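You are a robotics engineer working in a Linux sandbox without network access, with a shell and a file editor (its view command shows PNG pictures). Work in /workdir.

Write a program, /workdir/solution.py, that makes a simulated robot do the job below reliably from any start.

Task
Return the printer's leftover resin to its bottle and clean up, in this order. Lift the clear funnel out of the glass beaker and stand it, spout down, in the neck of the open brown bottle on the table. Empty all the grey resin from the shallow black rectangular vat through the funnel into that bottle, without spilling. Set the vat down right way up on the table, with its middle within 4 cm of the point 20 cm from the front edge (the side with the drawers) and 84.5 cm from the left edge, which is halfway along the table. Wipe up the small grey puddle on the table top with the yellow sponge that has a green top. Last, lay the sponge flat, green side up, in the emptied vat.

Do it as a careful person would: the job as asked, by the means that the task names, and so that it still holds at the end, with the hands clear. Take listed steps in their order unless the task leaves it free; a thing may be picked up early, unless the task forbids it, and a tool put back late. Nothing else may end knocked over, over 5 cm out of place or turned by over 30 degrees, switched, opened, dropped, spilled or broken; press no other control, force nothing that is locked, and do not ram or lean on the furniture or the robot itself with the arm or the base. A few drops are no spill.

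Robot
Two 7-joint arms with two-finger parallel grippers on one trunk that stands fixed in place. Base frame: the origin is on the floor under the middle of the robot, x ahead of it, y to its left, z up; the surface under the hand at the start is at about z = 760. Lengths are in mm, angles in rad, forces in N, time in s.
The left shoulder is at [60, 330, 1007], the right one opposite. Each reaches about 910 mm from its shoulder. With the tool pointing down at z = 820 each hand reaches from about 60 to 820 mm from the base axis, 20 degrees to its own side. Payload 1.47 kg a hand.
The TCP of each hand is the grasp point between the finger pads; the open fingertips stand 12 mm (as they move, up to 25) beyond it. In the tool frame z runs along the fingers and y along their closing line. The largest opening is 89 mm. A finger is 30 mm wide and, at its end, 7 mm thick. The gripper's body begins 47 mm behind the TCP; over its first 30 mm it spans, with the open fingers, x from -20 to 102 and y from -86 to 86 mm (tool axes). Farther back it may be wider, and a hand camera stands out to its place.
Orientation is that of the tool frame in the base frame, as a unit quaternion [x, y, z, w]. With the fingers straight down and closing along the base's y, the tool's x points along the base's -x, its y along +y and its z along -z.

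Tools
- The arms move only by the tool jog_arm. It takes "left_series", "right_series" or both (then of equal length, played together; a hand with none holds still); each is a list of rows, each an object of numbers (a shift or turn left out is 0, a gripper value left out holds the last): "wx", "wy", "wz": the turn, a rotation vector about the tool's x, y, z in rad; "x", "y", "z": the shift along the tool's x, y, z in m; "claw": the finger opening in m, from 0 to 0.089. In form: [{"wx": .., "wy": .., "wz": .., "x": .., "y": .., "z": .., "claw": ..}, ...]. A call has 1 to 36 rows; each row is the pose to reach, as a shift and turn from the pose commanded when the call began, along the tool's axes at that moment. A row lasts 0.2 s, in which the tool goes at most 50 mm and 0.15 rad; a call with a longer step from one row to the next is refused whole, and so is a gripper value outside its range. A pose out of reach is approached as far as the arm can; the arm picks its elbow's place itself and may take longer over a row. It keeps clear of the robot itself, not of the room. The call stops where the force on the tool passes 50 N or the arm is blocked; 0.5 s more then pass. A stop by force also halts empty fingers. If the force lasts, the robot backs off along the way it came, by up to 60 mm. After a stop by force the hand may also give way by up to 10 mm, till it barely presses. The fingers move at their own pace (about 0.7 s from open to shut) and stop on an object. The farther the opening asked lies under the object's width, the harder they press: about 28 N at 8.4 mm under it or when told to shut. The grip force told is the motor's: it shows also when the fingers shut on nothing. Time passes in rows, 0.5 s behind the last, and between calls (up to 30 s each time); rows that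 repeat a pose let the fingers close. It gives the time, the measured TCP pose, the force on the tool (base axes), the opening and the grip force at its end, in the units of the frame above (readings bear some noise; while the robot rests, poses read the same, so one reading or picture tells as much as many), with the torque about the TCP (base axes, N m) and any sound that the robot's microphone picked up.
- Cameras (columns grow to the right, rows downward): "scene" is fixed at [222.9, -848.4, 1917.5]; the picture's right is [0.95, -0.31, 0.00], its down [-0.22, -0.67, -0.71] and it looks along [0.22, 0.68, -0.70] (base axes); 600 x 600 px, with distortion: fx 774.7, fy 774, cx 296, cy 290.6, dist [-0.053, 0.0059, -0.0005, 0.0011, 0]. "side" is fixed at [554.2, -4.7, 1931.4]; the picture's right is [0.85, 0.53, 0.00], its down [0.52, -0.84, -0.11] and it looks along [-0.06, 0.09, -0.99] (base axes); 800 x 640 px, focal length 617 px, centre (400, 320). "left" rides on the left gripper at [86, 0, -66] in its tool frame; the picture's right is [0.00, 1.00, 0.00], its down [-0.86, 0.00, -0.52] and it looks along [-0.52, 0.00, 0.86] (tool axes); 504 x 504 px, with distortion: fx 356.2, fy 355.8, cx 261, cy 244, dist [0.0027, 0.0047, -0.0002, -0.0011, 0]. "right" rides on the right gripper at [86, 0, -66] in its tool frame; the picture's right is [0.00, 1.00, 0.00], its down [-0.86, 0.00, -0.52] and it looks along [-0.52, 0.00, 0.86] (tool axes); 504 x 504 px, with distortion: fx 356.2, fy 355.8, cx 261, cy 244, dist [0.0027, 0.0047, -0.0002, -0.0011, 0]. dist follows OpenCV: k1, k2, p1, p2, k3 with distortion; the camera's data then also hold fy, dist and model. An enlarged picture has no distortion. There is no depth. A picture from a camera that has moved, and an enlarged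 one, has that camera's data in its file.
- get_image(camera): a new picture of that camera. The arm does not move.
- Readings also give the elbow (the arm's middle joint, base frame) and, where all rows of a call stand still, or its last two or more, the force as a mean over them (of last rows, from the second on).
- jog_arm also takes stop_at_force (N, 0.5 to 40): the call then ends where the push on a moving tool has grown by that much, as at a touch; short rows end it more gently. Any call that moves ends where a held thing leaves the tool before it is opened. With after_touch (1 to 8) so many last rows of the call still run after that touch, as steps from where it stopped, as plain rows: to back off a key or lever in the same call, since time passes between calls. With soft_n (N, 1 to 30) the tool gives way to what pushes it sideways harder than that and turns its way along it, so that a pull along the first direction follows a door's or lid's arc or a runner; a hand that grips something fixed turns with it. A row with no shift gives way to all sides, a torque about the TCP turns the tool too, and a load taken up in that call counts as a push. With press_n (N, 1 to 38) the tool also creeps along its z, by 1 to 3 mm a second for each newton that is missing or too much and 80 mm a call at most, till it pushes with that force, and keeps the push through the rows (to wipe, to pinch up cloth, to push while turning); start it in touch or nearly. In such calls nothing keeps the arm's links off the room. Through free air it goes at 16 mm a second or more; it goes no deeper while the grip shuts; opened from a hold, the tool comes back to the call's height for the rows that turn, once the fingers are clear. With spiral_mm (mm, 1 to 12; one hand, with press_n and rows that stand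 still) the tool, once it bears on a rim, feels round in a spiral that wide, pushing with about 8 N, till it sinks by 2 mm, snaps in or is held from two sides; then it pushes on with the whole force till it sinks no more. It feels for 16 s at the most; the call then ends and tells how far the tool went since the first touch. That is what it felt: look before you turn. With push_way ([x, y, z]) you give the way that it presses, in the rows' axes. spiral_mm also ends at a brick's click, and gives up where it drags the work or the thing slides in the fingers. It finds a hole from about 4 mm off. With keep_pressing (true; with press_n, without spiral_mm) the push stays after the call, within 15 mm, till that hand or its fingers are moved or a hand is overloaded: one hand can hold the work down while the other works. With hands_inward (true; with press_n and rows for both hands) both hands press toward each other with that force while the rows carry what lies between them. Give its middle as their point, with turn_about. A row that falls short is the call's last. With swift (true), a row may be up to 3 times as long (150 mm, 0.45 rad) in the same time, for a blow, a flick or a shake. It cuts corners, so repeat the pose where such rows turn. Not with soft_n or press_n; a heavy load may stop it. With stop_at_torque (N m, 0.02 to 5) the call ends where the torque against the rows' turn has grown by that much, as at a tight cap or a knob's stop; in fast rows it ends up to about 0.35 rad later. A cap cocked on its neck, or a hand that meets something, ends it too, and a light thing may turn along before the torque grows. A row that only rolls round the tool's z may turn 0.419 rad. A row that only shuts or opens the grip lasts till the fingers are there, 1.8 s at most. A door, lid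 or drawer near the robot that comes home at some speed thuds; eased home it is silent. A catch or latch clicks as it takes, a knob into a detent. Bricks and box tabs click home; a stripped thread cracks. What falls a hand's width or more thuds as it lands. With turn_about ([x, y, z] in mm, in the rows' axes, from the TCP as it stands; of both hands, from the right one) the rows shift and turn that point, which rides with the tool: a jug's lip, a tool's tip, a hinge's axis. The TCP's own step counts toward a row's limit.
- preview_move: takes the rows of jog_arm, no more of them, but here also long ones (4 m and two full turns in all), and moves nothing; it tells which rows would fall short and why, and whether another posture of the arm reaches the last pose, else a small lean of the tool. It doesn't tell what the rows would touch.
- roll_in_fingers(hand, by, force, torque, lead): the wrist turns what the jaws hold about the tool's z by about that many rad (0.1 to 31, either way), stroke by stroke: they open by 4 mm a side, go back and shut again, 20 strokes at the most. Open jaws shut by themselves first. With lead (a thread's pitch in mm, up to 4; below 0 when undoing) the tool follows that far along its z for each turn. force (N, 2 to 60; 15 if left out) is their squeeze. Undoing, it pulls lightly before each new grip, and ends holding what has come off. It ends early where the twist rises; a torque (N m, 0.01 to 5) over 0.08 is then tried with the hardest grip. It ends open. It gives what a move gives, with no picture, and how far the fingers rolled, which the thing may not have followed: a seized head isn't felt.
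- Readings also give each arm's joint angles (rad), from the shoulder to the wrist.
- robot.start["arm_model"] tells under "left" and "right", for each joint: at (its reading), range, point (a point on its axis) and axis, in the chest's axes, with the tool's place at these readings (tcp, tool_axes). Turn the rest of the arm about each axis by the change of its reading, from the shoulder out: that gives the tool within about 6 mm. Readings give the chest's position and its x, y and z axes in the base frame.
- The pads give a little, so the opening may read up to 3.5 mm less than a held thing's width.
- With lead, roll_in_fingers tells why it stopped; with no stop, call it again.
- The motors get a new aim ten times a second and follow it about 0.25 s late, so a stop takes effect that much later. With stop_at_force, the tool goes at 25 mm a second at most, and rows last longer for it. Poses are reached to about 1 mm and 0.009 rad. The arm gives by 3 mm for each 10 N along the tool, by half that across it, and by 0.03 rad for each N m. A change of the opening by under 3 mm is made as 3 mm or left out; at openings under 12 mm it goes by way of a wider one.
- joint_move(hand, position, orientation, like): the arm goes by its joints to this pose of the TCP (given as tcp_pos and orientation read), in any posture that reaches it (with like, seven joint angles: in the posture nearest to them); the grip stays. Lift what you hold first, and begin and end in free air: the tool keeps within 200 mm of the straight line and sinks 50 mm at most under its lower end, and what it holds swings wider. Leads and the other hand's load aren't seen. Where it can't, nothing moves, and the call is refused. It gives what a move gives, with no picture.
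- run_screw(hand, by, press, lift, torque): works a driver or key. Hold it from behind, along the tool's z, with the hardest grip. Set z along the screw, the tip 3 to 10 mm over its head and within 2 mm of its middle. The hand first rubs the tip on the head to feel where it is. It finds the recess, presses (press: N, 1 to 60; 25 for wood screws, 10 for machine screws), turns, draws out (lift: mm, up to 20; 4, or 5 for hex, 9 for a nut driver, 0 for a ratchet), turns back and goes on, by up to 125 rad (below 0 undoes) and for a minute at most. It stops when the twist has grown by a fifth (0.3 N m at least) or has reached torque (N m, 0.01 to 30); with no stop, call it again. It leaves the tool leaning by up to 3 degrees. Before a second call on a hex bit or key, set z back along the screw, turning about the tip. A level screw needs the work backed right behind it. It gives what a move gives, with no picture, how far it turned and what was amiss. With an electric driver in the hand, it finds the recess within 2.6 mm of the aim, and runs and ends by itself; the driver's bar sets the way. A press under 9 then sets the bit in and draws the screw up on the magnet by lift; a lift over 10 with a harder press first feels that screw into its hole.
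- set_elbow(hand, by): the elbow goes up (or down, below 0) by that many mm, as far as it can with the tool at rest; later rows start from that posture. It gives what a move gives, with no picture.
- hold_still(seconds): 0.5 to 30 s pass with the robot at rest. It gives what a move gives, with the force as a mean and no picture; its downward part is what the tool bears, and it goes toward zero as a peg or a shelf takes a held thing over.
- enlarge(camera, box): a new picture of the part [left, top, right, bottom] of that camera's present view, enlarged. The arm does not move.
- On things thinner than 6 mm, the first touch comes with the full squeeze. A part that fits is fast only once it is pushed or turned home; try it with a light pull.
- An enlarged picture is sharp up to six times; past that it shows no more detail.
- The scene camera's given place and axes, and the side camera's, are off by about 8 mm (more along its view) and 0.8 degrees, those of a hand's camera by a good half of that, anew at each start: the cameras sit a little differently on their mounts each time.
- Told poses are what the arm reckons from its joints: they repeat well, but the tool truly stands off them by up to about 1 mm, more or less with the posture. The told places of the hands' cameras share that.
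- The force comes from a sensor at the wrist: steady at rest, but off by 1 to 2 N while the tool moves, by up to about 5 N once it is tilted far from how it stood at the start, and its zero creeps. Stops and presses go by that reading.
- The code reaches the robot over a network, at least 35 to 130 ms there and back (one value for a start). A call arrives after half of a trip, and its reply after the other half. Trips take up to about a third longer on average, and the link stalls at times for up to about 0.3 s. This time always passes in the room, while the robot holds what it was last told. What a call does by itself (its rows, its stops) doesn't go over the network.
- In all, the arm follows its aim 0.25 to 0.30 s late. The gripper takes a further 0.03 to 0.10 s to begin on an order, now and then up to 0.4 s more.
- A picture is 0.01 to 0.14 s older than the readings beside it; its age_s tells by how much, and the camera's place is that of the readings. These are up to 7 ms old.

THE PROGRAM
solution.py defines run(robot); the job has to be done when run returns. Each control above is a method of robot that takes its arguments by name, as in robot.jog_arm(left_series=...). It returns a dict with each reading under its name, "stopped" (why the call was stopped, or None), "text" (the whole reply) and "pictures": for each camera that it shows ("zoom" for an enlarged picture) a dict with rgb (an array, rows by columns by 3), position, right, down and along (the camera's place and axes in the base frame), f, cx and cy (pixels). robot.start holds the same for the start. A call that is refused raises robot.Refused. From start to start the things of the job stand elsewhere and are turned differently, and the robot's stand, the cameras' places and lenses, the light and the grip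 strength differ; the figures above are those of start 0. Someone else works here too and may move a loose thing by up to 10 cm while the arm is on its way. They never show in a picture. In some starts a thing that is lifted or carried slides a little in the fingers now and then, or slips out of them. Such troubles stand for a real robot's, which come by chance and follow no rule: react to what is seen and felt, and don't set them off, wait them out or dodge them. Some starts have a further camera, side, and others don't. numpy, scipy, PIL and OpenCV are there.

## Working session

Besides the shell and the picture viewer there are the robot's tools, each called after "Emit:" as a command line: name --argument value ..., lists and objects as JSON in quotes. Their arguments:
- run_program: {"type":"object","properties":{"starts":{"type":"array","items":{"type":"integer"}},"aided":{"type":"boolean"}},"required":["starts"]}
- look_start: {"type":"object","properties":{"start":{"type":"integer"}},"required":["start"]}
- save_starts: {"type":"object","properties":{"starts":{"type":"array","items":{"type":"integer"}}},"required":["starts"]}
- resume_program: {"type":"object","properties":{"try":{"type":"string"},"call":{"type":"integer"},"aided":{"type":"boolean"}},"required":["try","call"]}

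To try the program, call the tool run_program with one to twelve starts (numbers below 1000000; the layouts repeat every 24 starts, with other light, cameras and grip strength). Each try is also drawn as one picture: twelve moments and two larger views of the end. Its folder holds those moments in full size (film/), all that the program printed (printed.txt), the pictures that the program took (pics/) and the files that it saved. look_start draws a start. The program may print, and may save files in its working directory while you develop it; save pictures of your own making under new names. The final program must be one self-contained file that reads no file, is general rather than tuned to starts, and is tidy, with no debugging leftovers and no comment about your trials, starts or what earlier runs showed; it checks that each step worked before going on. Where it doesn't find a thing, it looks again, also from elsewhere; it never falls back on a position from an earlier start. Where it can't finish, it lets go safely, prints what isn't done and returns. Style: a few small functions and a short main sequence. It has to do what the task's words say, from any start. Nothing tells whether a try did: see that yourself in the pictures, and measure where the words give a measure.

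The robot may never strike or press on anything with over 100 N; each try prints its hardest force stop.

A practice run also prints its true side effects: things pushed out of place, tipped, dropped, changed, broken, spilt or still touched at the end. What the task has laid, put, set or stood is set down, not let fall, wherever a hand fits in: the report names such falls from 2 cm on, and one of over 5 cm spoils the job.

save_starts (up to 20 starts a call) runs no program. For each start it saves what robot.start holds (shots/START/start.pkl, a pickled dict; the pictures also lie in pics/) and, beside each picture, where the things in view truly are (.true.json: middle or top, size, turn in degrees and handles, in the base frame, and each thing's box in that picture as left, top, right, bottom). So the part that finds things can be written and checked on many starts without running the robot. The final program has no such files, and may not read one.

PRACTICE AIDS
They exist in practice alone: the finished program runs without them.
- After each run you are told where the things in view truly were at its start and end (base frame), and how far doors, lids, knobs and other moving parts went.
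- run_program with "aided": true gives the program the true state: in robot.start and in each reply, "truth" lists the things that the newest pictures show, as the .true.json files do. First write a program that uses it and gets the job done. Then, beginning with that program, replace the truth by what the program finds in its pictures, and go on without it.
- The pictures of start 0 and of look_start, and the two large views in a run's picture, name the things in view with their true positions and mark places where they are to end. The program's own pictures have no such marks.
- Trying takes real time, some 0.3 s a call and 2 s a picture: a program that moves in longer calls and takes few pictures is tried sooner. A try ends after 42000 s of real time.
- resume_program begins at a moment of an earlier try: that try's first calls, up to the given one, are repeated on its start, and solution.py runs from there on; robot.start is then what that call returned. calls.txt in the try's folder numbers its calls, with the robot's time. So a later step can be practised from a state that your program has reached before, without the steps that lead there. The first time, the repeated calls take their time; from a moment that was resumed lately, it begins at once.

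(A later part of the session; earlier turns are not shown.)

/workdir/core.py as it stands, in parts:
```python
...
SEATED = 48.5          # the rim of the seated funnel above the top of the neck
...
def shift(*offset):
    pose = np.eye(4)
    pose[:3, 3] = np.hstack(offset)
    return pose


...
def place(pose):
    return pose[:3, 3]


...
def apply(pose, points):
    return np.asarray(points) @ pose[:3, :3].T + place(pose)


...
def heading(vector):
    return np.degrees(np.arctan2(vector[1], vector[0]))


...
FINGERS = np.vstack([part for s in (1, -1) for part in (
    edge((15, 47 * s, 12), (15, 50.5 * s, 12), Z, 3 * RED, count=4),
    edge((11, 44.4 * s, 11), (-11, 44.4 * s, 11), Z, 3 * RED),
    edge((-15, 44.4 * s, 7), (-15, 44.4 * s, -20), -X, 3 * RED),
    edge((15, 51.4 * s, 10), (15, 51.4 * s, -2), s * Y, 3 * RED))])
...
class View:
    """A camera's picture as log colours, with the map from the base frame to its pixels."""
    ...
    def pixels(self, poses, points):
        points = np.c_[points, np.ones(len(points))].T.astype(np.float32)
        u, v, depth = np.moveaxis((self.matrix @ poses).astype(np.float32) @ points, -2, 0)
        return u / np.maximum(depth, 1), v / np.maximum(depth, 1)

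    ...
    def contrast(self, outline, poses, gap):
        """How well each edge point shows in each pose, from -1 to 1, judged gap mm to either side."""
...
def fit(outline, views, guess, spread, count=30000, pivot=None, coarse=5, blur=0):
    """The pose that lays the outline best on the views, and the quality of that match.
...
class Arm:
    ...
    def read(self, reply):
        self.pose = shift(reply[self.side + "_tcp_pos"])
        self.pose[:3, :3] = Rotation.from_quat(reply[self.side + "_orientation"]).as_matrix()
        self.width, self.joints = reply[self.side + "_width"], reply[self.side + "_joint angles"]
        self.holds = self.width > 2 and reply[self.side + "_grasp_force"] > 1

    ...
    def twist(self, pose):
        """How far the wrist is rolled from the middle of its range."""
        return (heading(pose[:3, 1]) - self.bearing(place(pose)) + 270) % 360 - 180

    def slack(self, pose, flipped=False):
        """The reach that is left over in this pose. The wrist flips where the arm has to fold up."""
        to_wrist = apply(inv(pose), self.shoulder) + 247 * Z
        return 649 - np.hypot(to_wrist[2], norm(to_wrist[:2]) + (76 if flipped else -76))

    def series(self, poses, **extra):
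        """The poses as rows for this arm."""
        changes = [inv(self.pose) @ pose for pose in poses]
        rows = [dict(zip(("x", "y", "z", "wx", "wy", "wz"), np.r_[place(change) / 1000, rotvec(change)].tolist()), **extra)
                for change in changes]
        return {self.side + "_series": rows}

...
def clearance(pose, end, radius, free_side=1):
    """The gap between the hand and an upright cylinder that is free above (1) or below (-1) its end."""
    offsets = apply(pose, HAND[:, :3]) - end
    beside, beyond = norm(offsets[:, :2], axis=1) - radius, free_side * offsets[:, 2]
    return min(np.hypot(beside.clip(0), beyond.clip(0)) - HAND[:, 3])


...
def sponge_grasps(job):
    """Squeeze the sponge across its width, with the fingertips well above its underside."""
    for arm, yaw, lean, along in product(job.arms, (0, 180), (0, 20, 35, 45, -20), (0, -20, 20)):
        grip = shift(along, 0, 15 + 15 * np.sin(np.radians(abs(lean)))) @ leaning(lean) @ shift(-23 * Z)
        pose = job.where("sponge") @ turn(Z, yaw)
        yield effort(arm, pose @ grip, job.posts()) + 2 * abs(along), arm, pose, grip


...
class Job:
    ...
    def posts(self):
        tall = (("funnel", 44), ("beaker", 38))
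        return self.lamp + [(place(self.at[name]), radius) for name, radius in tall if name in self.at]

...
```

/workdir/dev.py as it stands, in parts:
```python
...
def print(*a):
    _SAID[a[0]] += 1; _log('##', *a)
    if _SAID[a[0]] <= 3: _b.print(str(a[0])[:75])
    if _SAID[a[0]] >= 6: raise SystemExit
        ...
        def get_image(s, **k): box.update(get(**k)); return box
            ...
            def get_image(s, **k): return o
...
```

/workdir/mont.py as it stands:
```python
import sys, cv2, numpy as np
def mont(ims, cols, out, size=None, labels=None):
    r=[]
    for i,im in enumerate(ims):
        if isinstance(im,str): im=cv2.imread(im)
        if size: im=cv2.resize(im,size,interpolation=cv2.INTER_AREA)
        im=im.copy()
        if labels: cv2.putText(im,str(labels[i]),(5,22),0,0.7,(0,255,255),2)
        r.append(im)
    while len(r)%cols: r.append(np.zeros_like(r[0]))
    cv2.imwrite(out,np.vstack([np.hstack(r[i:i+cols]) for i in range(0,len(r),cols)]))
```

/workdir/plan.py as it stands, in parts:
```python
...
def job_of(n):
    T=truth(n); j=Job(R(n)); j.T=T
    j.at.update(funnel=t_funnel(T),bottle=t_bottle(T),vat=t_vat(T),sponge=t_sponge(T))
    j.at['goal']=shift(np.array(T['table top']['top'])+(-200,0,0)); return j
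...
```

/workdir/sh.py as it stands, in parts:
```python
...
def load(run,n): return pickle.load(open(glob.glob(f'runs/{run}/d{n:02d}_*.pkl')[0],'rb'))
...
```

```bash
cd /workdir && cat > plan3.py <<'E'
import core
core.find_lamp=lambda p:[]
from core import *
from plan import job_of
for n in range(24):
    j=job_of(n); j.lamp=[(place(j.at['goal'])+(280,-230,448),185,-1)]
    j.at['beaker']=j.at['funnel']@shift(-19*Z); j.at['funnel']=shift(SEATED*Z)@j.at['bottle']
    j.at['vat']=shift(j.at['goal'][:3,3])
    out='%2d %s y%4.0f:'%(n,np.round(place(j.at['sponge'])[:2]),heading(j.at['sponge'][:3,0]))
    G=sorted(sponge_grasps(j),key=lambda g:g[0]); sel=G[:2]+[next(g for g in G if g[1] is not G[0][1])]
    for c,arm,pose,grip in sel:
        P=pose@grip; way=[P]+[shift(h*Z)@P@shift(-70*Z) for h in (0,65,130)]
        out+=' | %s c%3.0f L%3.0f a%3.0f tw%4.0f sl%3.0f gap%s'%(arm.side[0],c,np.degrees(np.arcsin(grip[0,2])),apply(grip,23*Z)[0],arm.twist(P),arm.slack(P),[int(min(clearance(w,*p) for w in way)) for p in j.posts()[1:]])
    print(out)
E
python plan3.py
```

```text
 0 [381. 175.] y-124: | r c  1 L  0 a  0 tw  -2 sl125 gap[224, 50] | r c 21 L 20 a  0 tw  -2 sl214 gap[243, 86] | l c 41 L  0 a  0 tw  82 sl366 gap[224, 50]
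 1 [684. 201.] y-114: | r c 58 L 45 a  0 tw  26 sl 54 gap[52, 83] | l c 59 L 20 a  0 tw  78 sl101 gap[76, 67] | l c 59 L 20 a  0 tw  78 sl101 gap[76, 67]
 2 [520. 180.] y 180: | l c166 L 45 a-20 tw  19 sl407 gap[103, 16] | r c181 L 45 a-20 tw -50 sl151 gap[103, 16] | r c181 L 45 a-20 tw -50 sl151 gap[103, 16]
 3 [451. 141.] y 172: | l c222 L 45 a-20 tw  19 sl454 gap[117, 8] | r c243 L 45 a-20 tw -62 sl189 gap[117, 8] | r c243 L 45 a-20 tw -62 sl189 gap[117, 8]
 4 [431. 306.] y  90: | r c135 L 45 a-20 tw  32 sl145 gap[138, 23] | l c141 L 35 a-20 tw -91 sl322 gap[196, 27] | l c141 L 35 a-20 tw -91 sl322 gap[196, 27]
 5 [405. 202.] y-179: | l c 31 L 20 a  0 tw  21 sl438 gap[188, 55] | l c 46 L 35 a  0 tw  22 sl482 gap[223, 87] | r c 48 L 20 a  0 tw -57 sl136 gap[188, 55]
 6 [330. 272.] y -93: | r c 31 L 20 a  0 tw  21 sl147 gap[191, 58] | l c 41 L  0 a  0 tw -81 sl445 gap[196, 45] | l c 41 L  0 a  0 tw -81 sl445 gap[196, 45]
 7 [459.  30.] y  98: | l c 22 L  0 a  0 tw -45 sl224 gap[78, 135] | r c 28 L  0 a  0 tw  56 sl186 gap[78, 72] | r c 28 L  0 a  0 tw  56 sl186 gap[78, 72]
 8 [334. 210.] y  91: | r c 14 L  0 a  0 tw  28 sl118 gap[184, 44] | l c 33 L  0 a  0 tw -65 sl423 gap[184, 44] | l c 33 L  0 a  0 tw -65 sl423 gap[184, 44]
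 9 [408. 303.] y 153: | l c 31 L 20 a  0 tw -23 sl456 gap[231, 49] | l c 46 L 35 a  0 tw -23 sl499 gap[265, 79] | r c1614 L 45 a 20 tw -87 sl-12 gap[269, 64]
10 [570. 130.] y 180: | l c167 L 45 a-20 tw  23 sl342 gap[117, 16] | r c178 L 45 a-20 tw -44 sl167 gap[117, 16] | r c178 L 45 a-20 tw -44 sl167 gap[117, 16]
11 [342. 198.] y 111: | l c 22 L  0 a  0 tw -44 sl411 gap[208, 104] | r c 24 L  0 a  0 tw  49 sl125 gap[208, 104] | r c 24 L  0 a  0 tw  49 sl125 gap[208, 104]
12 [424. 322.] y-117: | r c 39 L 35 a  0 tw   2 sl117 gap[222, 35] | r c 47 L 45 a  0 tw   2 sl140 gap[223, 37] | l c 71 L 35 a  0 tw  66 sl398 gap[222, 35]
13 [406. 213.] y 158: | l c 16 L  0 a  0 tw  -3 sl357 gap[329, 29] | l c 22 L 20 a  0 tw  -3 sl447 gap[367, 60] | r c 60 L 20 a  0 tw -80 sl 91 gap[367, 60]
14 [618. 131.] y  94: | l c157 L 20 a  0 tw -67 sl162 gap[13, 27] | l c189 L 20 a-20 tw -69 sl167 gap[31, 14] | r c495 L 35 a-20 tw  56 sl 85 gap[-15, 102]
15 [319. 186.] y -98: | r c  9 L  0 a  0 tw  19 sl146 gap[118, 72] | r c 30 L 20 a  0 tw  19 sl230 gap[116, 91] | l c 34 L  0 a  0 tw -69 sl425 gap[118, 72]
16 [328. 227.] y-111: | r c  2 L  0 a  0 tw   4 sl106 gap[132, 54] | r c 22 L 20 a  0 tw   4 sl194 gap[136, 75] | l c 45 L  0 a  0 tw  90 sl434 gap[132, 54]
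17 [556. 140.] y-177: | r c213 L-20 a-20 tw 140 sl 92 gap[36, 14] | l c221 L-20 a-20 tw-157 sl256 gap[36, 14] | l c221 L-20 a-20 tw-157 sl256 gap[36, 14]
18 [302. 246.] y 177: | l c  8 L  0 a  0 tw  17 sl465 gap[170, 40] | l c 29 L 20 a  0 tw  17 sl551 gap[209, 89] | r c 36 L  0 a  0 tw -70 sl 99 gap[170, 40]
19 [570.  80.] y 180: | l c170 L 45 a-20 tw  28 sl316 gap[117, 16] | r c176 L 45 a-20 tw -41 sl207 gap[117, 16] | r c176 L 45 a-20 tw -41 sl207 gap[117, 16]
20 [520.  80.] y 180: | l c171 L 45 a-20 tw  31 sl355 gap[82, 16] | r c178 L 45 a-20 tw -44 sl236 gap[82, 16] | r c178 L 45 a-20 tw -44 sl236 gap[82, 16]
21 [470. 130.] y 180: | l c170 L 45 a-20 tw  28 sl423 gap[102, 16] | r c181 L 45 a-20 tw -51 sl218 gap[102, 16] | r c181 L 45 a-20 tw -51 sl218 gap[102, 16]
22 [340. 293.] y-158: | l c 35 L 20 a  0 tw  30 sl515 gap[207, 61] | r c 42 L 20 a  0 tw -45 sl103 gap[207, 61] | r c 42 L 20 a  0 tw -45 sl103 gap[207, 61]
23 [570. 198.] y 176: | l c258 L 35 a 20 tw  11 sl314 gap[17, 9] | l c265 L-20 a-20 tw-170 sl265 gap[42, 25] | r c283 L 35 a 20 tw -49 sl 66 gap[17, 9]
```

```bash
cd /workdir && for s in 61 62 72 73; do echo "=== $s"; grep -n -B14 -A3 "^## Looking again: stopped" runs/019_start$s/log.txt | cut -c1-210; done
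```

```text
=== 61
87-    fit vat_slide vat [ 735. -141. 1053.] yaw9 tilt47 q0.61 d [-0. -1.  1.] ERR [-4. -7.  6.]
88-  l 192.1 [ 714  -89 1064] w8.0 g20.7 F[-0.4 -0.1 -3.5] q[ 0.3  0.6  0.4  1.3 -0.4  0.6  1.9] 
89-look 20 empty_vat res[ 762 -122 1075] t64
90-    fit vat_slide vat [ 762. -131. 1071.] yaw20 tilt66 q0.66 d [-0. -1.  1.] ERR [ 0. -9.  9.]
91-  l 199.0 [ 710  -81 1055] w8.0 g20.8 F[-0.4 -0.3 -3.1] q[ 0.4  0.5  0.2  1.6 -0.4  0.   2.4] 
92-look 21 empty_vat res[ 764  -93 1079] t88
93-    fit vat_slide vat [ 767. -104. 1079.] yaw17 tilt89 q0.62 d [ 0. -1. -0.] ERR [  3. -11.  13.]
94-look 22 drains 
95-look 23 drains 
96-look 24 drains 
97-look 25 drains 
98-look 26 drains 
99-  l 241.1 [ 700  -35 1043] w8.0 g20.9 F[-0.3  0.1 -3.3] q[-0.   0.5  0.6  1.6 -0.8  0.3  0.6] 
100-  l 248.8 [487 -86 910] w0.0 g16.9 F[-0.5 -0.4  0.2] q[ 0.3  0.3  0.5  2.1 -1.8  0.4  2. ] ['stopped in row 36 (left hand): the held thing left the tool; the commanded pose is now the measured one']
101:## Looking again: stopped in row 36 (left hand): the held thing left the tool; the commanded pose is now the measured one
102-  l 250.4 [487 -86 910] w28.0 g0.1 F[-0.7 -0.2  0.2] q[ 0.3  0.3  0.5  2.1 -1.8  0.4  2. ] 
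103-  l 252.2 [479 -82 918] w28.0 g0.1 F[-0.1 -0.3  0.1] q[ 0.2  0.2  0.5  2.2 -1.8  0.4  2. ] 
104-  l 253.6 [479 -82 918] w41.9 g0.0 F[-0.2 -0.3  0.2] q[ 0.2  0.2  0.5  2.2 -1.8  0.4  2. ] 
=== 62
92-    fit vat_slide vat [ 682.   31. 1054.] yaw19 tilt46 q0.70 d [ 0. -1.  1.] ERR [ -2. -10.   5.]
93-  l 194.2 [ 651   79 1064] w8.1 g24.1 F[-0.4  0.  -2.5] q[-0.2  0.1  0.6  2.  -0.2  0.3  1.8] 
94-look 21 empty_vat res[ 705   58 1076] t65
95-    fit vat_slide vat [ 707.   46. 1072.] yaw30 tilt66 q0.72 d [ 0. -1.  1.] ERR [  2. -12.   9.]
96-  l 202.0 [ 646   86 1056] w8.1 g23.6 F[-0.4 -0.3 -1.5] q[ 0.2  0.1  0.1  2.2 -0.5 -0.1  2.5] 
97-look 22 empty_vat res[ 702   87 1080] t88
98-    fit vat_slide vat [ 705.   75. 1076.] yaw24 tilt90 q0.40 d [2. 2. 2.] ERR [  3. -12.   9.]
99-look 23 drains 
100-look 24 drains 
101-look 25 drains 
102-look 26 drains 
103-look 27 drains 
104-  l 245.8 [ 626  128 1042] w8.1 g23.6 F[-0.5  0.1 -1.6] q[-0.5 -0.   0.9  2.3  0.   0.  -0. ] 
105-  l 251.7 [ 484  -88 1037] w0.0 g19.4 F[-0.2  0.2  1.1] q[-0.7 -0.4  1.5  2.3  0.   0.1  0.5] ['heard: thud', 'stopped in row 27 (left hand): the held thing left the tool; the commanded pose is now the meas
106:## Looking again: stopped in row 27 (left hand): the held thing left the tool; the commanded pose is now the measured one
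107-  l 253.9 [ 483  -87 1037] w28.1 g0.1 F[-0.4 -0.1  1.3] q[-0.7 -0.4  1.5  2.3  0.   0.1  0.5] 
108-  l 255.5 [ 475  -83 1045] w28.1 g0.1 F[ 0.  -0.3  1.3] q[-0.6 -0.4  1.4  2.3  0.1  0.1  0.4] 
109-  l 257.0 [ 475  -83 1045] w42.1 g0.1 F[-0.3 -0.1  1.4] q[-0.6 -0.4  1.4  2.3  0.1  0.1  0.4] 
=== 72
110-    fit survey sponge [381. 174. 762.] yaw56 tilt0 q0.92 d  ERR [-0. -1.  2.]
111-    fit survey puddle [459.  52. 760.] yaw0 tilt0 q0.98 d  
112-  r 233.9 [ 269 -520 1078] w88.7 g0.2 F[0.3 0.2 0.2] q[-0.8 -1.   0.   2.6  0.1  1.2 -0.1] 
113-  l 239.6 [362 -79 988] w32.4 g0.1 F[ 0.4 -0.2 -0.6] q[ 0.3 -0.2  0.7  2.3 -0.3  0.5  0.8] 
114-look 22 approach 
115-    fit locate vat [ 481. -146.  760.] yaw-24 tilt0 q0.78 d [-1. -2.  0.] ERR [-2. -1.  0.]
116-  l 248.0 [459 -79 858] w32.4 g0.1 F[ 0.2 -0.2 -0.3] q[ 0.3  0.3  0.5  2.2 -1.1  0.4  1.3] 
117-look 23 approach 
118-    fit locate vat [ 482. -144.  760.] yaw-24 tilt0 q0.74 d [-0.  2.  0.] ERR [-1.  1.  0.]
119-  l 253.0 [491 -95 798] w32.4 g0.0 F[ 0.3  0.  -0.1] q[ 0.4  0.6  0.4  2.  -1.3  0.4  1.4] 
120-look 24 approach 
121-    fit locate vat [ 482. -143.  760.] yaw-24 tilt0 q0.72 d [0. 2. 0.] ERR [-1.  2.  0.]
122-  l 255.8 [491 -94 798] w7.9 g27.8 F[ 0.5  0.4 -0.1] q[ 0.4  0.6  0.4  2.  -1.3  0.4  1.4] 
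123-  l 257.8 [491 -93 818] w0.0 g22.3 F[ 0.6 -0.1 -0.6] q[ 0.3  0.5  0.4  2.  -1.2  0.4  1.3] ['stopped in row 8 (left hand): the held thing left the tool; the commanded pose is now the measured one']
124:## Looking again: stopped in row 8 (left hand): the held thing left the tool; the commanded pose is now the measured one
125-  l 259.2 [491 -93 818] w28.1 g0.0 F[ 0.6 -0.3 -0.4] q[ 0.3  0.5  0.4  2.  -1.2  0.4  1.3] 
126-  l 261.1 [485 -91 829] w28.1 g0.1 F[ 0.2 -0.1 -0.3] q[ 0.3  0.5  0.5  2.  -1.2  0.4  1.3] 
127-  l 262.5 [485 -91 829] w41.9 g0.0 F[ 0.1 -0.2 -0.3] q[ 0.3  0.5  0.5  2.  -1.2  0.4  1.3] 
=== 73
87-    fit vat_slide vat [ 735.  -89. 1056.] yaw12 tilt46 q0.65 d [-1. -1.  1.] ERR [-4. -8.  5.]
88-  l 192.1 [ 711  -39 1065] w8.2 g27.2 F[ 0.4  0.  -2.9] q[-2.  -0.6  2.4  1.4  0.7  0.6  1.3] 
89-look 20 empty_vat res[ 762  -67 1078] t65
90-    fit vat_slide vat [ 762.  -78. 1074.] yaw24 tilt66 q0.60 d [-1. -1.  1.] ERR [ -0. -11.   9.]
91-  l 199.2 [ 708  -31 1058] w8.2 g26.9 F[ 0.5  0.2 -2.5] q[-2.1 -0.5  2.6  1.6  1.1  0.1  1.3] 
92-look 21 empty_vat res[ 762  -38 1080] t87
93-    fit vat_slide vat [ 766.  -49. 1080.] yaw22 tilt88 q0.69 d [ 0. -1.  1.] ERR [  4. -11.  14.]
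94-look 22 drains 
95-look 23 drains 
96-look 24 drains 
97-look 25 drains 
98-look 26 drains 
99-  l 242.2 [ 694   14 1046] w8.2 g26.5 F[ 0.7  0.  -2.6] q[-2.2 -0.4  2.7  1.8  0.5  0.2 -0.4] 
100-  l 248.6 [486 -31 962] w0.0 g21.8 F[ 0.7 -0.1  0.5] q[-0.9 -0.4  1.6  2.5 -0.  -0.2  0.5] ['heard: thud', 'stopped in row 30 (left hand): the held thing left the tool; the commanded pose is now the measure
101:## Looking again: stopped in row 30 (left hand): the held thing left the tool; the commanded pose is now the measured one
102-  l 250.2 [486 -31 962] w28.1 g0.1 F[ 0.5 -0.1  0.4] q[-0.9 -0.4  1.6  2.5 -0.  -0.2  0.5] 
103-  l 251.9 [477 -28 970] w28.1 g0.1 F[0.8 0.1 0.5] q[-0.8 -0.4  1.5  2.5 -0.  -0.1  0.5] 
104-  l 253.3 [477 -28 970] w42.1 g0.0 F[0.7 0.1 0.3] q[-0.8 -0.4  1.5  2.5 -0.  -0.1  0.5] 
```

```bash
cd /workdir && python - <<'E'
import glob,cv2,json
from mont import mont
ims=[];lab=[]
for s in (122,123,130,121,125,127):
    F=sorted(glob.glob(f'runs/020_start{s}/pics/*.png'))
    for f in F[-6:]:
        ims.append(cv2.imread(f)); lab.append(f'{s} '+f.split('/')[-1][:-4])
mont(ims,6,'v/a.png',(270,270),lab)
E
grep -A22 "fit locate sponge" runs/018_start74/log.txt | tail -32 | cut -c1-170
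```

```text
  l 283.0 [482 180 801] w77.6 g0.0 F[-0.1  0.1 -0.5] q[ 0.3  0.1  0.1  2.5 -2.4  0.4  2.6] 
look 30 approach 
    fit locate sponge [520. 179. 759.] yaw-0 tilt0 q0.84 d [ 1. -0. -1.] ERR [ 0. -1. -1.]
  l 285.0 [482 180 802] w45.2 g3.2 F[-1.2  0.1  2.3] q[ 0.3  0.1  0.1  2.5 -2.4  0.4  2.6] 
  l 290.6 [380 121 872] w44.8 g2.6 F[ 0.1  0.2 -0.5] q[ 1.3 -0.5 -1.   2.8 -2.3  0.2  2. ] 
  l 293.8 [378 121 820] w44.8 g2.7 F[ 0.1  0.  -0.4] q[ 1.7 -0.4 -1.3  2.8 -2.6  0.4  2.3] 
  l 297.7 [378 121 803] w45.2 g3.5 F[-0.4  0.3  1.2] q[ 1.9 -0.4 -1.5  2.8 -2.7  0.4  2.4] ['stopped in row 16 (left hand): the force on the tool changed by as much as wa
  l 305.5 [366 116 793] w46.0 g4.3 F[2.5 3.4 5.7] q[ 2.  -0.5 -1.6  2.8 -2.6  0.6  2.3] 
  l 313.2 [385 141 791] w46.0 g4.6 F[-1.7 -4.1  6.2] q[ 1.9 -0.6 -1.6  2.8 -2.7  0.5  2.1] 
  l 318.2 [379 122 792] w46.0 g4.7 F[-2.2 -2.9  5.1] q[ 1.9 -0.6 -1.6  2.8 -2.6  0.6  2.1] 
  l 322.6 [ 392  270 1126] w45.2 g3.4 F[ 0.  -0.2 -0.4] q[ 1.3 -0.9 -0.7  2.1 -0.5  1.6  0.2] 
look 31 look_past_sponge spo[ 406  260 1078] tNone
    grey 2164
  l 325.7 [ 201   84 1116] w45.2 g3.3 F[ 0.3  0.2 -0.7] q[ 1.4 -0.8 -0.2  2.3 -0.2  1.5  0.7] 
look 32 look_past_sponge spo[ 215   74 1067] tNone
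    grey 0
  l 328.4 [ 368   -9 1128] w45.2 g3.5 F[ 0.   0.1 -0.6] q[ 1.5 -0.2 -0.5  1.8 -0.1  1.3  0.1] 
look 33 look_past_sponge spo[ 380  -22 1080] tNone
    fit locate vat [442. -89. 760.] yaw-24 tilt0 q0.79 d [0. 1. 0.] ERR [ 0. -0.  0.]
  l 333.3 [408 -73 873] w45.2 g3.2 F[ 0.3 -0.1 -0.8] q[ 1.2  0.2 -0.3  2.3 -1.7  0.3  2.1] 
  l 336.4 [410 -75 823] w45.2 g2.6 F[ 0.1  0.  -0.8] q[ 1.2  0.3 -0.3  2.3 -2.   0.3  2.4] 
  l 341.1 [408 -74 802] w45.2 g3.3 F[-0.2  0.1  1.3] q[ 1.2  0.4 -0.3  2.2 -2.1  0.3  2.5] ['stopped in row 20 (left hand): the force on the tool changed by as much as wa
  l 342.6 [408 -74 802] w75.2 g0.0 F[ 0.1  0.  -0.4] q[ 1.2  0.4 -0.3  2.2 -2.1  0.3  2.5] 
  l 344.2 [402 -71 810] w75.2 g0.0 F[ 0.3 -0.2 -0.5] q[ 1.2  0.3 -0.3  2.3 -2.   0.3  2.5] 
  l 345.6 [402 -71 810] w88.8 g0.0 F[ 0.3  0.  -0.4] q[ 1.2  0.3 -0.3  2.3 -2.   0.3  2.5] 
--
    fit locate sponge [445. -92. 760.] yaw-25 tilt0 q0.69 d [ 4. -1. -0.] ERR [-1. -1. -2.]
look 35 lay_sponge 
    cal [ 4.4  1.1 -5.2] q0.61
    fit locate vat [443. -91. 760.] yaw-24 tilt0 q0.59 d [ 1. -1.  0.] ERR [ 1. -2.  0.]
  l 355.3 [ 270  520 1077] w88.8 g0.1 F[ 0.2 -0.1 -0.4] q[ 0.8 -1.5 -0.5  2.5 -0.9  1.9  1. ] 
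## Done.
```

View /workdir/v/a.png

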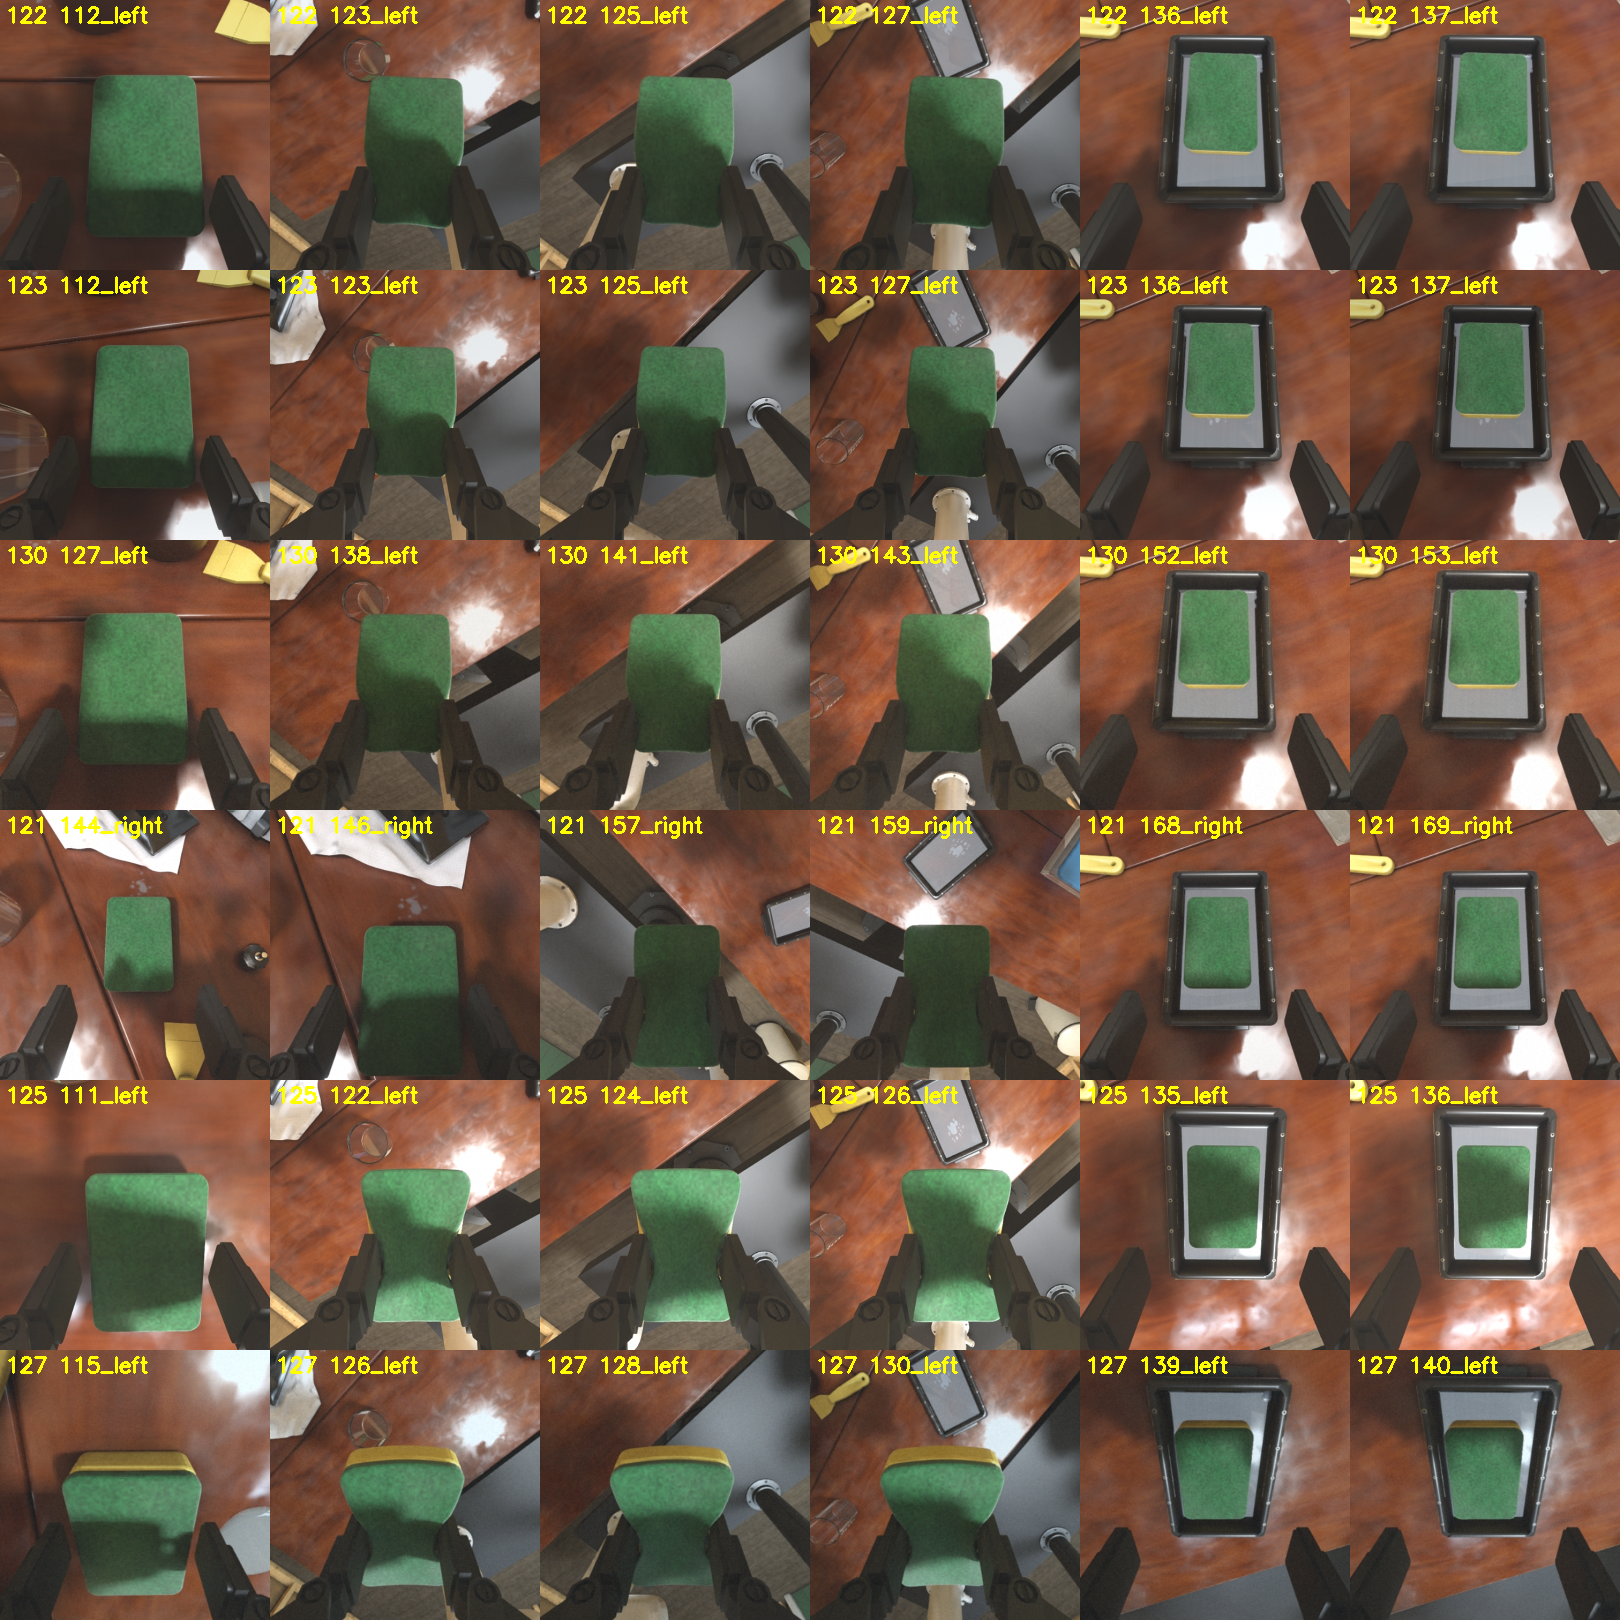

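```bash
cd /workdir && cat rs.py; for f in 112 115 117; do python -c "
import json;d=json.load(open('runs/020_start124/pics/${f}_right.json'));print(d.get('position'),d.get('along'))"; done; cp solution.py core_020.py
cat > x1.py <<'E'

def run(robot):
    arm = Arm(robot, "right"); np.set_printoptions(precision=1, suppress=True)
    print(place(arm.pose), arm.width)
    for w in (44, 38, 32, 26, 20):
        r = robot.jog_arm(**arm.series([arm.pose] * 3, claw=w / 1000)); arm.read(r)
        print(w, arm.width, r["right_grasp_force"], r["right_ft_force"], [(t["centre"], t.get("tilt")) for t in r.get("truth", []) if t["name"] == "sponge"])
        robot.get_image(camera="right"); robot.enlarge(camera="scene", box=[330, 250, 450, 370])
E
cat core.py x1.py > solution.py
```

```text
import glob
RUNS=[r.split('/')[-1] for r in sorted(glob.glob('runs/009*')+glob.glob('runs/010*'))]
[428.6, 232.7, 1090.3] [-0.0014, 0.2382, -0.9712]
[424.7, 231.0, 960.5] [-0.0008, 0.2385, -0.9712]
[424.0, 279.8, 908.1] [-0.001, 0.2385, -0.9711]
```

Emit:
resume_program --try "020_start124" --call 92 --aided true

```text
start 124: the program ran to its end; ended at 312 s after 15 calls; force stops 0; side effects: sponge is still touched; sponge was laid on the spill, not wiped over it; picture: runs/021_start124/film.png
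truly, at the start (base frame, mm): funnel middle [540.0, 295.0, 831.0], turned -90.0 degrees; resin bottle top [693.0, 205.0, 764.0], turned 31.0 degrees; resin vat middle [568.0, -165.0, 773.0], turned -159.0 degrees; grey resin bottle middle [693.0, 205.0, 844.0], turned 31.0 degrees; table top top [682.0, -87.0, 760.0], turned -90.0 degrees; sponge middle [431.0, 306.0, 776.0]; vat top [568.0, -165.0, 764.0], turned -159.0 degrees
truly, at the end (base frame, mm): funnel middle [692.0, 200.0, 933.0], turned -99.0 degrees; resin vat middle [481.0, -96.0, 773.0], turned 157.0 degrees; grey resin bottle middle [693.0, 205.0, 844.0], turned 31.0 degrees; table top top [682.0, -87.0, 760.0], turned -90.0 degrees; sponge middle [426.0, 313.0, 776.0]; vat top [481.0, -96.0, 764.0], turned 157.0 degrees; lab beaker middle [541.0, 301.0, 807.0], turned -91.0 degrees; left table drawer middle [500.0, 416.0, 658.0], slid to 0.0 (shut 0.0, open 330.0); plastic scraper middle [662.0, 45.0, 765.0], turned -117.0 degrees; crumpled paper towel middle [742.0, 409.0, 765.0], its own corners [[736.0, 478.0, 764.0], [683.0, 401.0, 760.0], [763.0, 265.0, 766.0], [786.0, 417.0, 760.0]], 82% lying open; build plate middle [769.0, 376.0, 804.0], turned -75.0 degrees; resin bottle cap middle [729.0, 61.0, 771.0], turned -90.0 degrees; middle table drawer middle [500.0, -87.0, 658.0], slid to 0.0 (shut 0.0, open 330.0); plate thumb screw middle [791.0, 139.0, 768.0], turned -90.0 degrees; small easel middle [702.0, 592.0, 821.0], turned -121.0 degrees; printed plaque middle [703.0, 591.0, 844.0], turned -121.0 degrees
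truly, parts that move: spray trigger turns from 0 (shut) to 26 (open) degrees: -0 at the start, -0 to -0 on the way, -0 at the end; left table drawer slides from 0 (shut) to 330 (open) mm: 0 at the start, 0 to 0 on the way, 0 at the end; easel back leg turns from 0 (shut) to 34 (open) degrees: -0 at the start, -0 to -0 on the way, -0 at the end; right vat clamp turns from 0 (shut) to 90 (open) degrees: 0 at the start, 0 to 0 on the way, 0 at the end; printer power switch slides from 0 (shut) to 9 (open) mm: -0 at the start, -0 to -0 on the way, -0 at the end; printer print button slides from 0 (shut) to 2 (open) mm: -0 at the start, -0 to -0 on the way, -0 at the end; middle table drawer slides from 0 (shut) to 330 (open) mm: 0 at the start, 0 to 0 on the way, 0 at the end
[423.7 265.4 799.5] 78.0
44 45.6 3.3 [0.2, -1.7, 2.3] [([425.0, 312.0, 776.0], None)]
38 40.0 4.4 [0.3, -2.2, 3.0] [([425.0, 312.0, 776.0], None)]
32 34.1 5.0 [0.1, -2.4, 4.2] [([426.0, 313.0, 776.0], None)]
26 28.3 6.6 [0.1, -2.8, 5.0] [([426.0, 313.0, 776.0], None)]
20 23.7 7.7 [-0.2, -3.2, 5.6] [([426.0, 313.0, 776.0], None)]
```

```bash
cd /workdir; cp core.py solution.py; ls runs/021_start124 runs/021_start124/pics | tr '\n' ' '; cat runs/020_start124/pics/018_right.json; echo; cat > cal2.py <<'E'
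import sys,glob,json
from core import *
np.set_printoptions(precision=1,suppress=True)
def load(f):
    d=json.load(open(f[:-4]+'.json')); d={k:(np.array(v) if isinstance(v,list) else v) for k,v in d.items()}
    d['rgb']=cv2.imread(f)[...,::-1].copy(); return d
def tool_of(p):
    R=np.array([p['right'],p['down'],p['along']]).T
    C=np.array([[0,1,0],[-0.857,0,-0.515],[-0.515,0,0.857]]).T
    T=np.eye(4); T[:3,:3]=R@C.T; T[:3,3]=p['position']-T[:3,:3]@(86,0,-66); return T
if __name__=='__main__':
  for s in sys.argv[1:]:
    F=sorted(glob.glob(f'runs/{s}/pics/*.png'))
    F=[f for f in F if 0<int(f.split('/')[-1][:3])<22]
    for f in F:
        p=load(f); T=tool_of(p)
        P,q=fit(FINGERS,[View(p)],T,(18,18,18,0,0,0),8000)
        print(f[5:],place(inv(P)@T),'q%.2f'%q)
E
python cal2.py 020_start124 020_start121 020_start120
```

```text
runs/021_start124: calls.txt film film.png pics printed.txt solution.py  runs/021_start124/pics: 118_right.json 118_right.png 120_right.json 120_right.png 121_zoom.json 121_zoom.png 123_right.json 123_right.png 124_zoom.json 124_zoom.png 126_right.json 126_right.png 127_zoom.json 127_zoom.png 129_right.json 129_right.png 130_zoom.json 130_zoom.png 132_right.json 132_right.png 133_zoom.json 133_zoom.png {"position": [401.7, 10.6, 1239.2], "right": [0.7032, -0.711, 0.0019], "down": [-0.6643, -0.658, -0.3547], "along": [0.2535, 0.2481, -0.935], "f": 356.2, "cx": 261.0, "cy": 244.0, "fy": 355.8, "dist": [0.0027, 0.0047, -0.0002, -0.0011, 0], "model": "radial", "age_s": 0.03}
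020_start124/pics/009_left.png [ 3.6 -0.  -5.8] q0.65
020_start124/pics/011_left.png [ 8.3  2.  -9.8] q0.38
020_start124/pics/014_left.png [ 3.6 -0.  -5.9] q0.63
020_start124/pics/018_right.png [ 9.9  6.7 -4.9] q0.30
020_start124/pics/020_right.png [ 9.4  6.4 -5.3] q0.29
020_start121/pics/009_left.png [ 8.2 -3.2 -1.7] q0.75
020_start121/pics/011_left.png [12.4 -1.4 -5.3] q0.34
020_start121/pics/014_left.png [ 7.8 -3.2 -2.2] q0.65
020_start121/pics/018_right.png [12.8  0.5 -3. ] q0.33
020_start121/pics/020_right.png [13.1  0.5 -5.6] q0.27
020_start120/pics/009_left.png [ 0.1  4.2 -2.6] q0.61
020_start120/pics/011_left.png [ 4.5  6.4 -6.3] q0.38
020_start120/pics/014_left.png [-0.   4.3 -2.8] q0.69
020_start120/pics/018_right.png [ 8.2  0.7 -5.5] q0.33
020_start120/pics/020_right.png [ 7.7  0.4 -5.9] q0.37
```

```bash
cd /workdir && cat > cal3.py <<'E'
from cal2 import *
from mont import mont
ims=[];lab=[]
for s in ('020_start124','020_start121','020_start120'):
    for n in ('009_left','018_right','020_right'):
        f=f'runs/{s}/pics/{n}.png'; p=load(f); T=tool_of(p); v=View(p)
        P,q=fit(FINGERS,[v],T,(18,18,18,0,0,0),8000)
        im=cv2.resize(((p['rgb'][...,::-1]/255.)**.7*255).astype(np.uint8),None,fx=2,fy=2)
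        u,w=v.pixels(P,FINGERS[:,:3]); c=v.contrast(FINGERS,P[None],0.5)[0]
        for a,b,k in zip(u,w,c): cv2.circle(im,(int(2*a+.5),int(2*b+.5)),2,(0,255,0) if k>.25 else (0,0,255),-1)
        ims.append(im[560:]); lab.append(f'{s[4:]} {n} q{q:.2f}')
mont(ims,3,'v/a.png',(630,280),lab)
E
python cal3.py; grep -h "cal \[" runs/019_start*/log.txt | head -0; for d in runs/019_*; do echo $d $(grep "cal \[" $d/log.txt | head -5 | sed 's/ *cal//'); done
```

```text
runs/019_start1 [-7.8 2.4 9.2] q0.66 [-3.4 3.7 6.7] q0.37 [-7.8 2.6 8.9] q0.74 [3.1 4.9 3.2] q0.36 [2.7 4.8 3.5] q0.31
runs/019_start25 [-5.2 -3.4 -1.3] q0.66 [-1.1 -1.9 -4.2] q0.36 [-5.6 -4. -1.6] q0.71 [-3.1 3.1 1.7] q0.38 [-0.3 0.7 -1.7] q0.33
runs/019_start49 [ 1.4 -2.3 2.4] q0.68 [ 6.4 -0.8 -0.2] q0.34 [ 2.1 -1.7 2.2] q0.68 [-6.5 -0.5 5.8] q0.39 [-4.1 -2. 1.1] q0.39
runs/019_start61 [-1.7 -3.8 2.1] q0.67 [-1.4 -3.9 1.7] q0.44 [-2.2 -4.6 1.8] q0.72 [-1. -5.3 -0.5] q0.51 [ 3.5 -7.7 -3.6] q0.41
runs/019_start62 [-5.8 -0.7 10.1] q0.68 [-5.2 -0.2 9.9] q0.46 [-5.7 -0.1 9.8] q0.76 [ 7.1 -5.6 -10.5] q0.49 [ 10.6 -7.6 -13.7] q0.40
runs/019_start65 [-5.8 -0.4 6.4] q0.76 [-5.5 -0.2 5.9] q0.55 [-5.4 -0.2 6.2] q0.75 [-2.3 -0. 0.7] q0.60 [-2.3 0.2 1. ] q0.56
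runs/019_start71 [-7.3 5.6 1.2] q0.75 [-7.1 5.7 1.4] q0.48 [-7.3 5.6 1.7] q0.68 [ 3.6 0.5 -2.7] q0.53 [ 3.4 0.5 -2.5] q0.49
runs/019_start72 [-2.5 -3.7 0.6] q0.62 [-2.5 -3.8 -0.1] q0.39 [-2.3 -3.1 1.2] q0.67 [ 2. 3.2 -4.8] q0.40 [ 1.5 2.9 -5.6] q0.39
runs/019_start73 [-6.4 5.5 8.8] q0.67 [-2.5 7.6 5.5] q0.35 [-6.7 5.8 8.2] q0.76 [-0.9 -6. 0.4] q0.44 [ 4.2 -8.3 -2.8] q0.38
runs/019_start79 [-1. -0.6 2.2] q0.75 [-0.5 -0.4 2.3] q0.73 [-1. -0.4 1.6] q0.74 [-4.7 -0.3 0.8] q0.56 [-4.9 -0.2 1.1] q0.59
runs/019_start84 [-0.9 2.3 -0.6] q0.65 [ 3.6 4.4 -4.3] q0.36 [-1.5 2.6 -1. ] q0.67 [-5.4 -3.1 6.1] q0.38 [-2.6 -5.3 1.5] q0.38
runs/019_start85 [1. 0.4 0.1] q0.60 [ 5.1 2.2 -1.9] q0.36 [ 0.5 0.1 -0.1] q0.65 [ 0.6 3.2 -2.6] q0.44 [ 3.3 1.3 -6.7] q0.38
```

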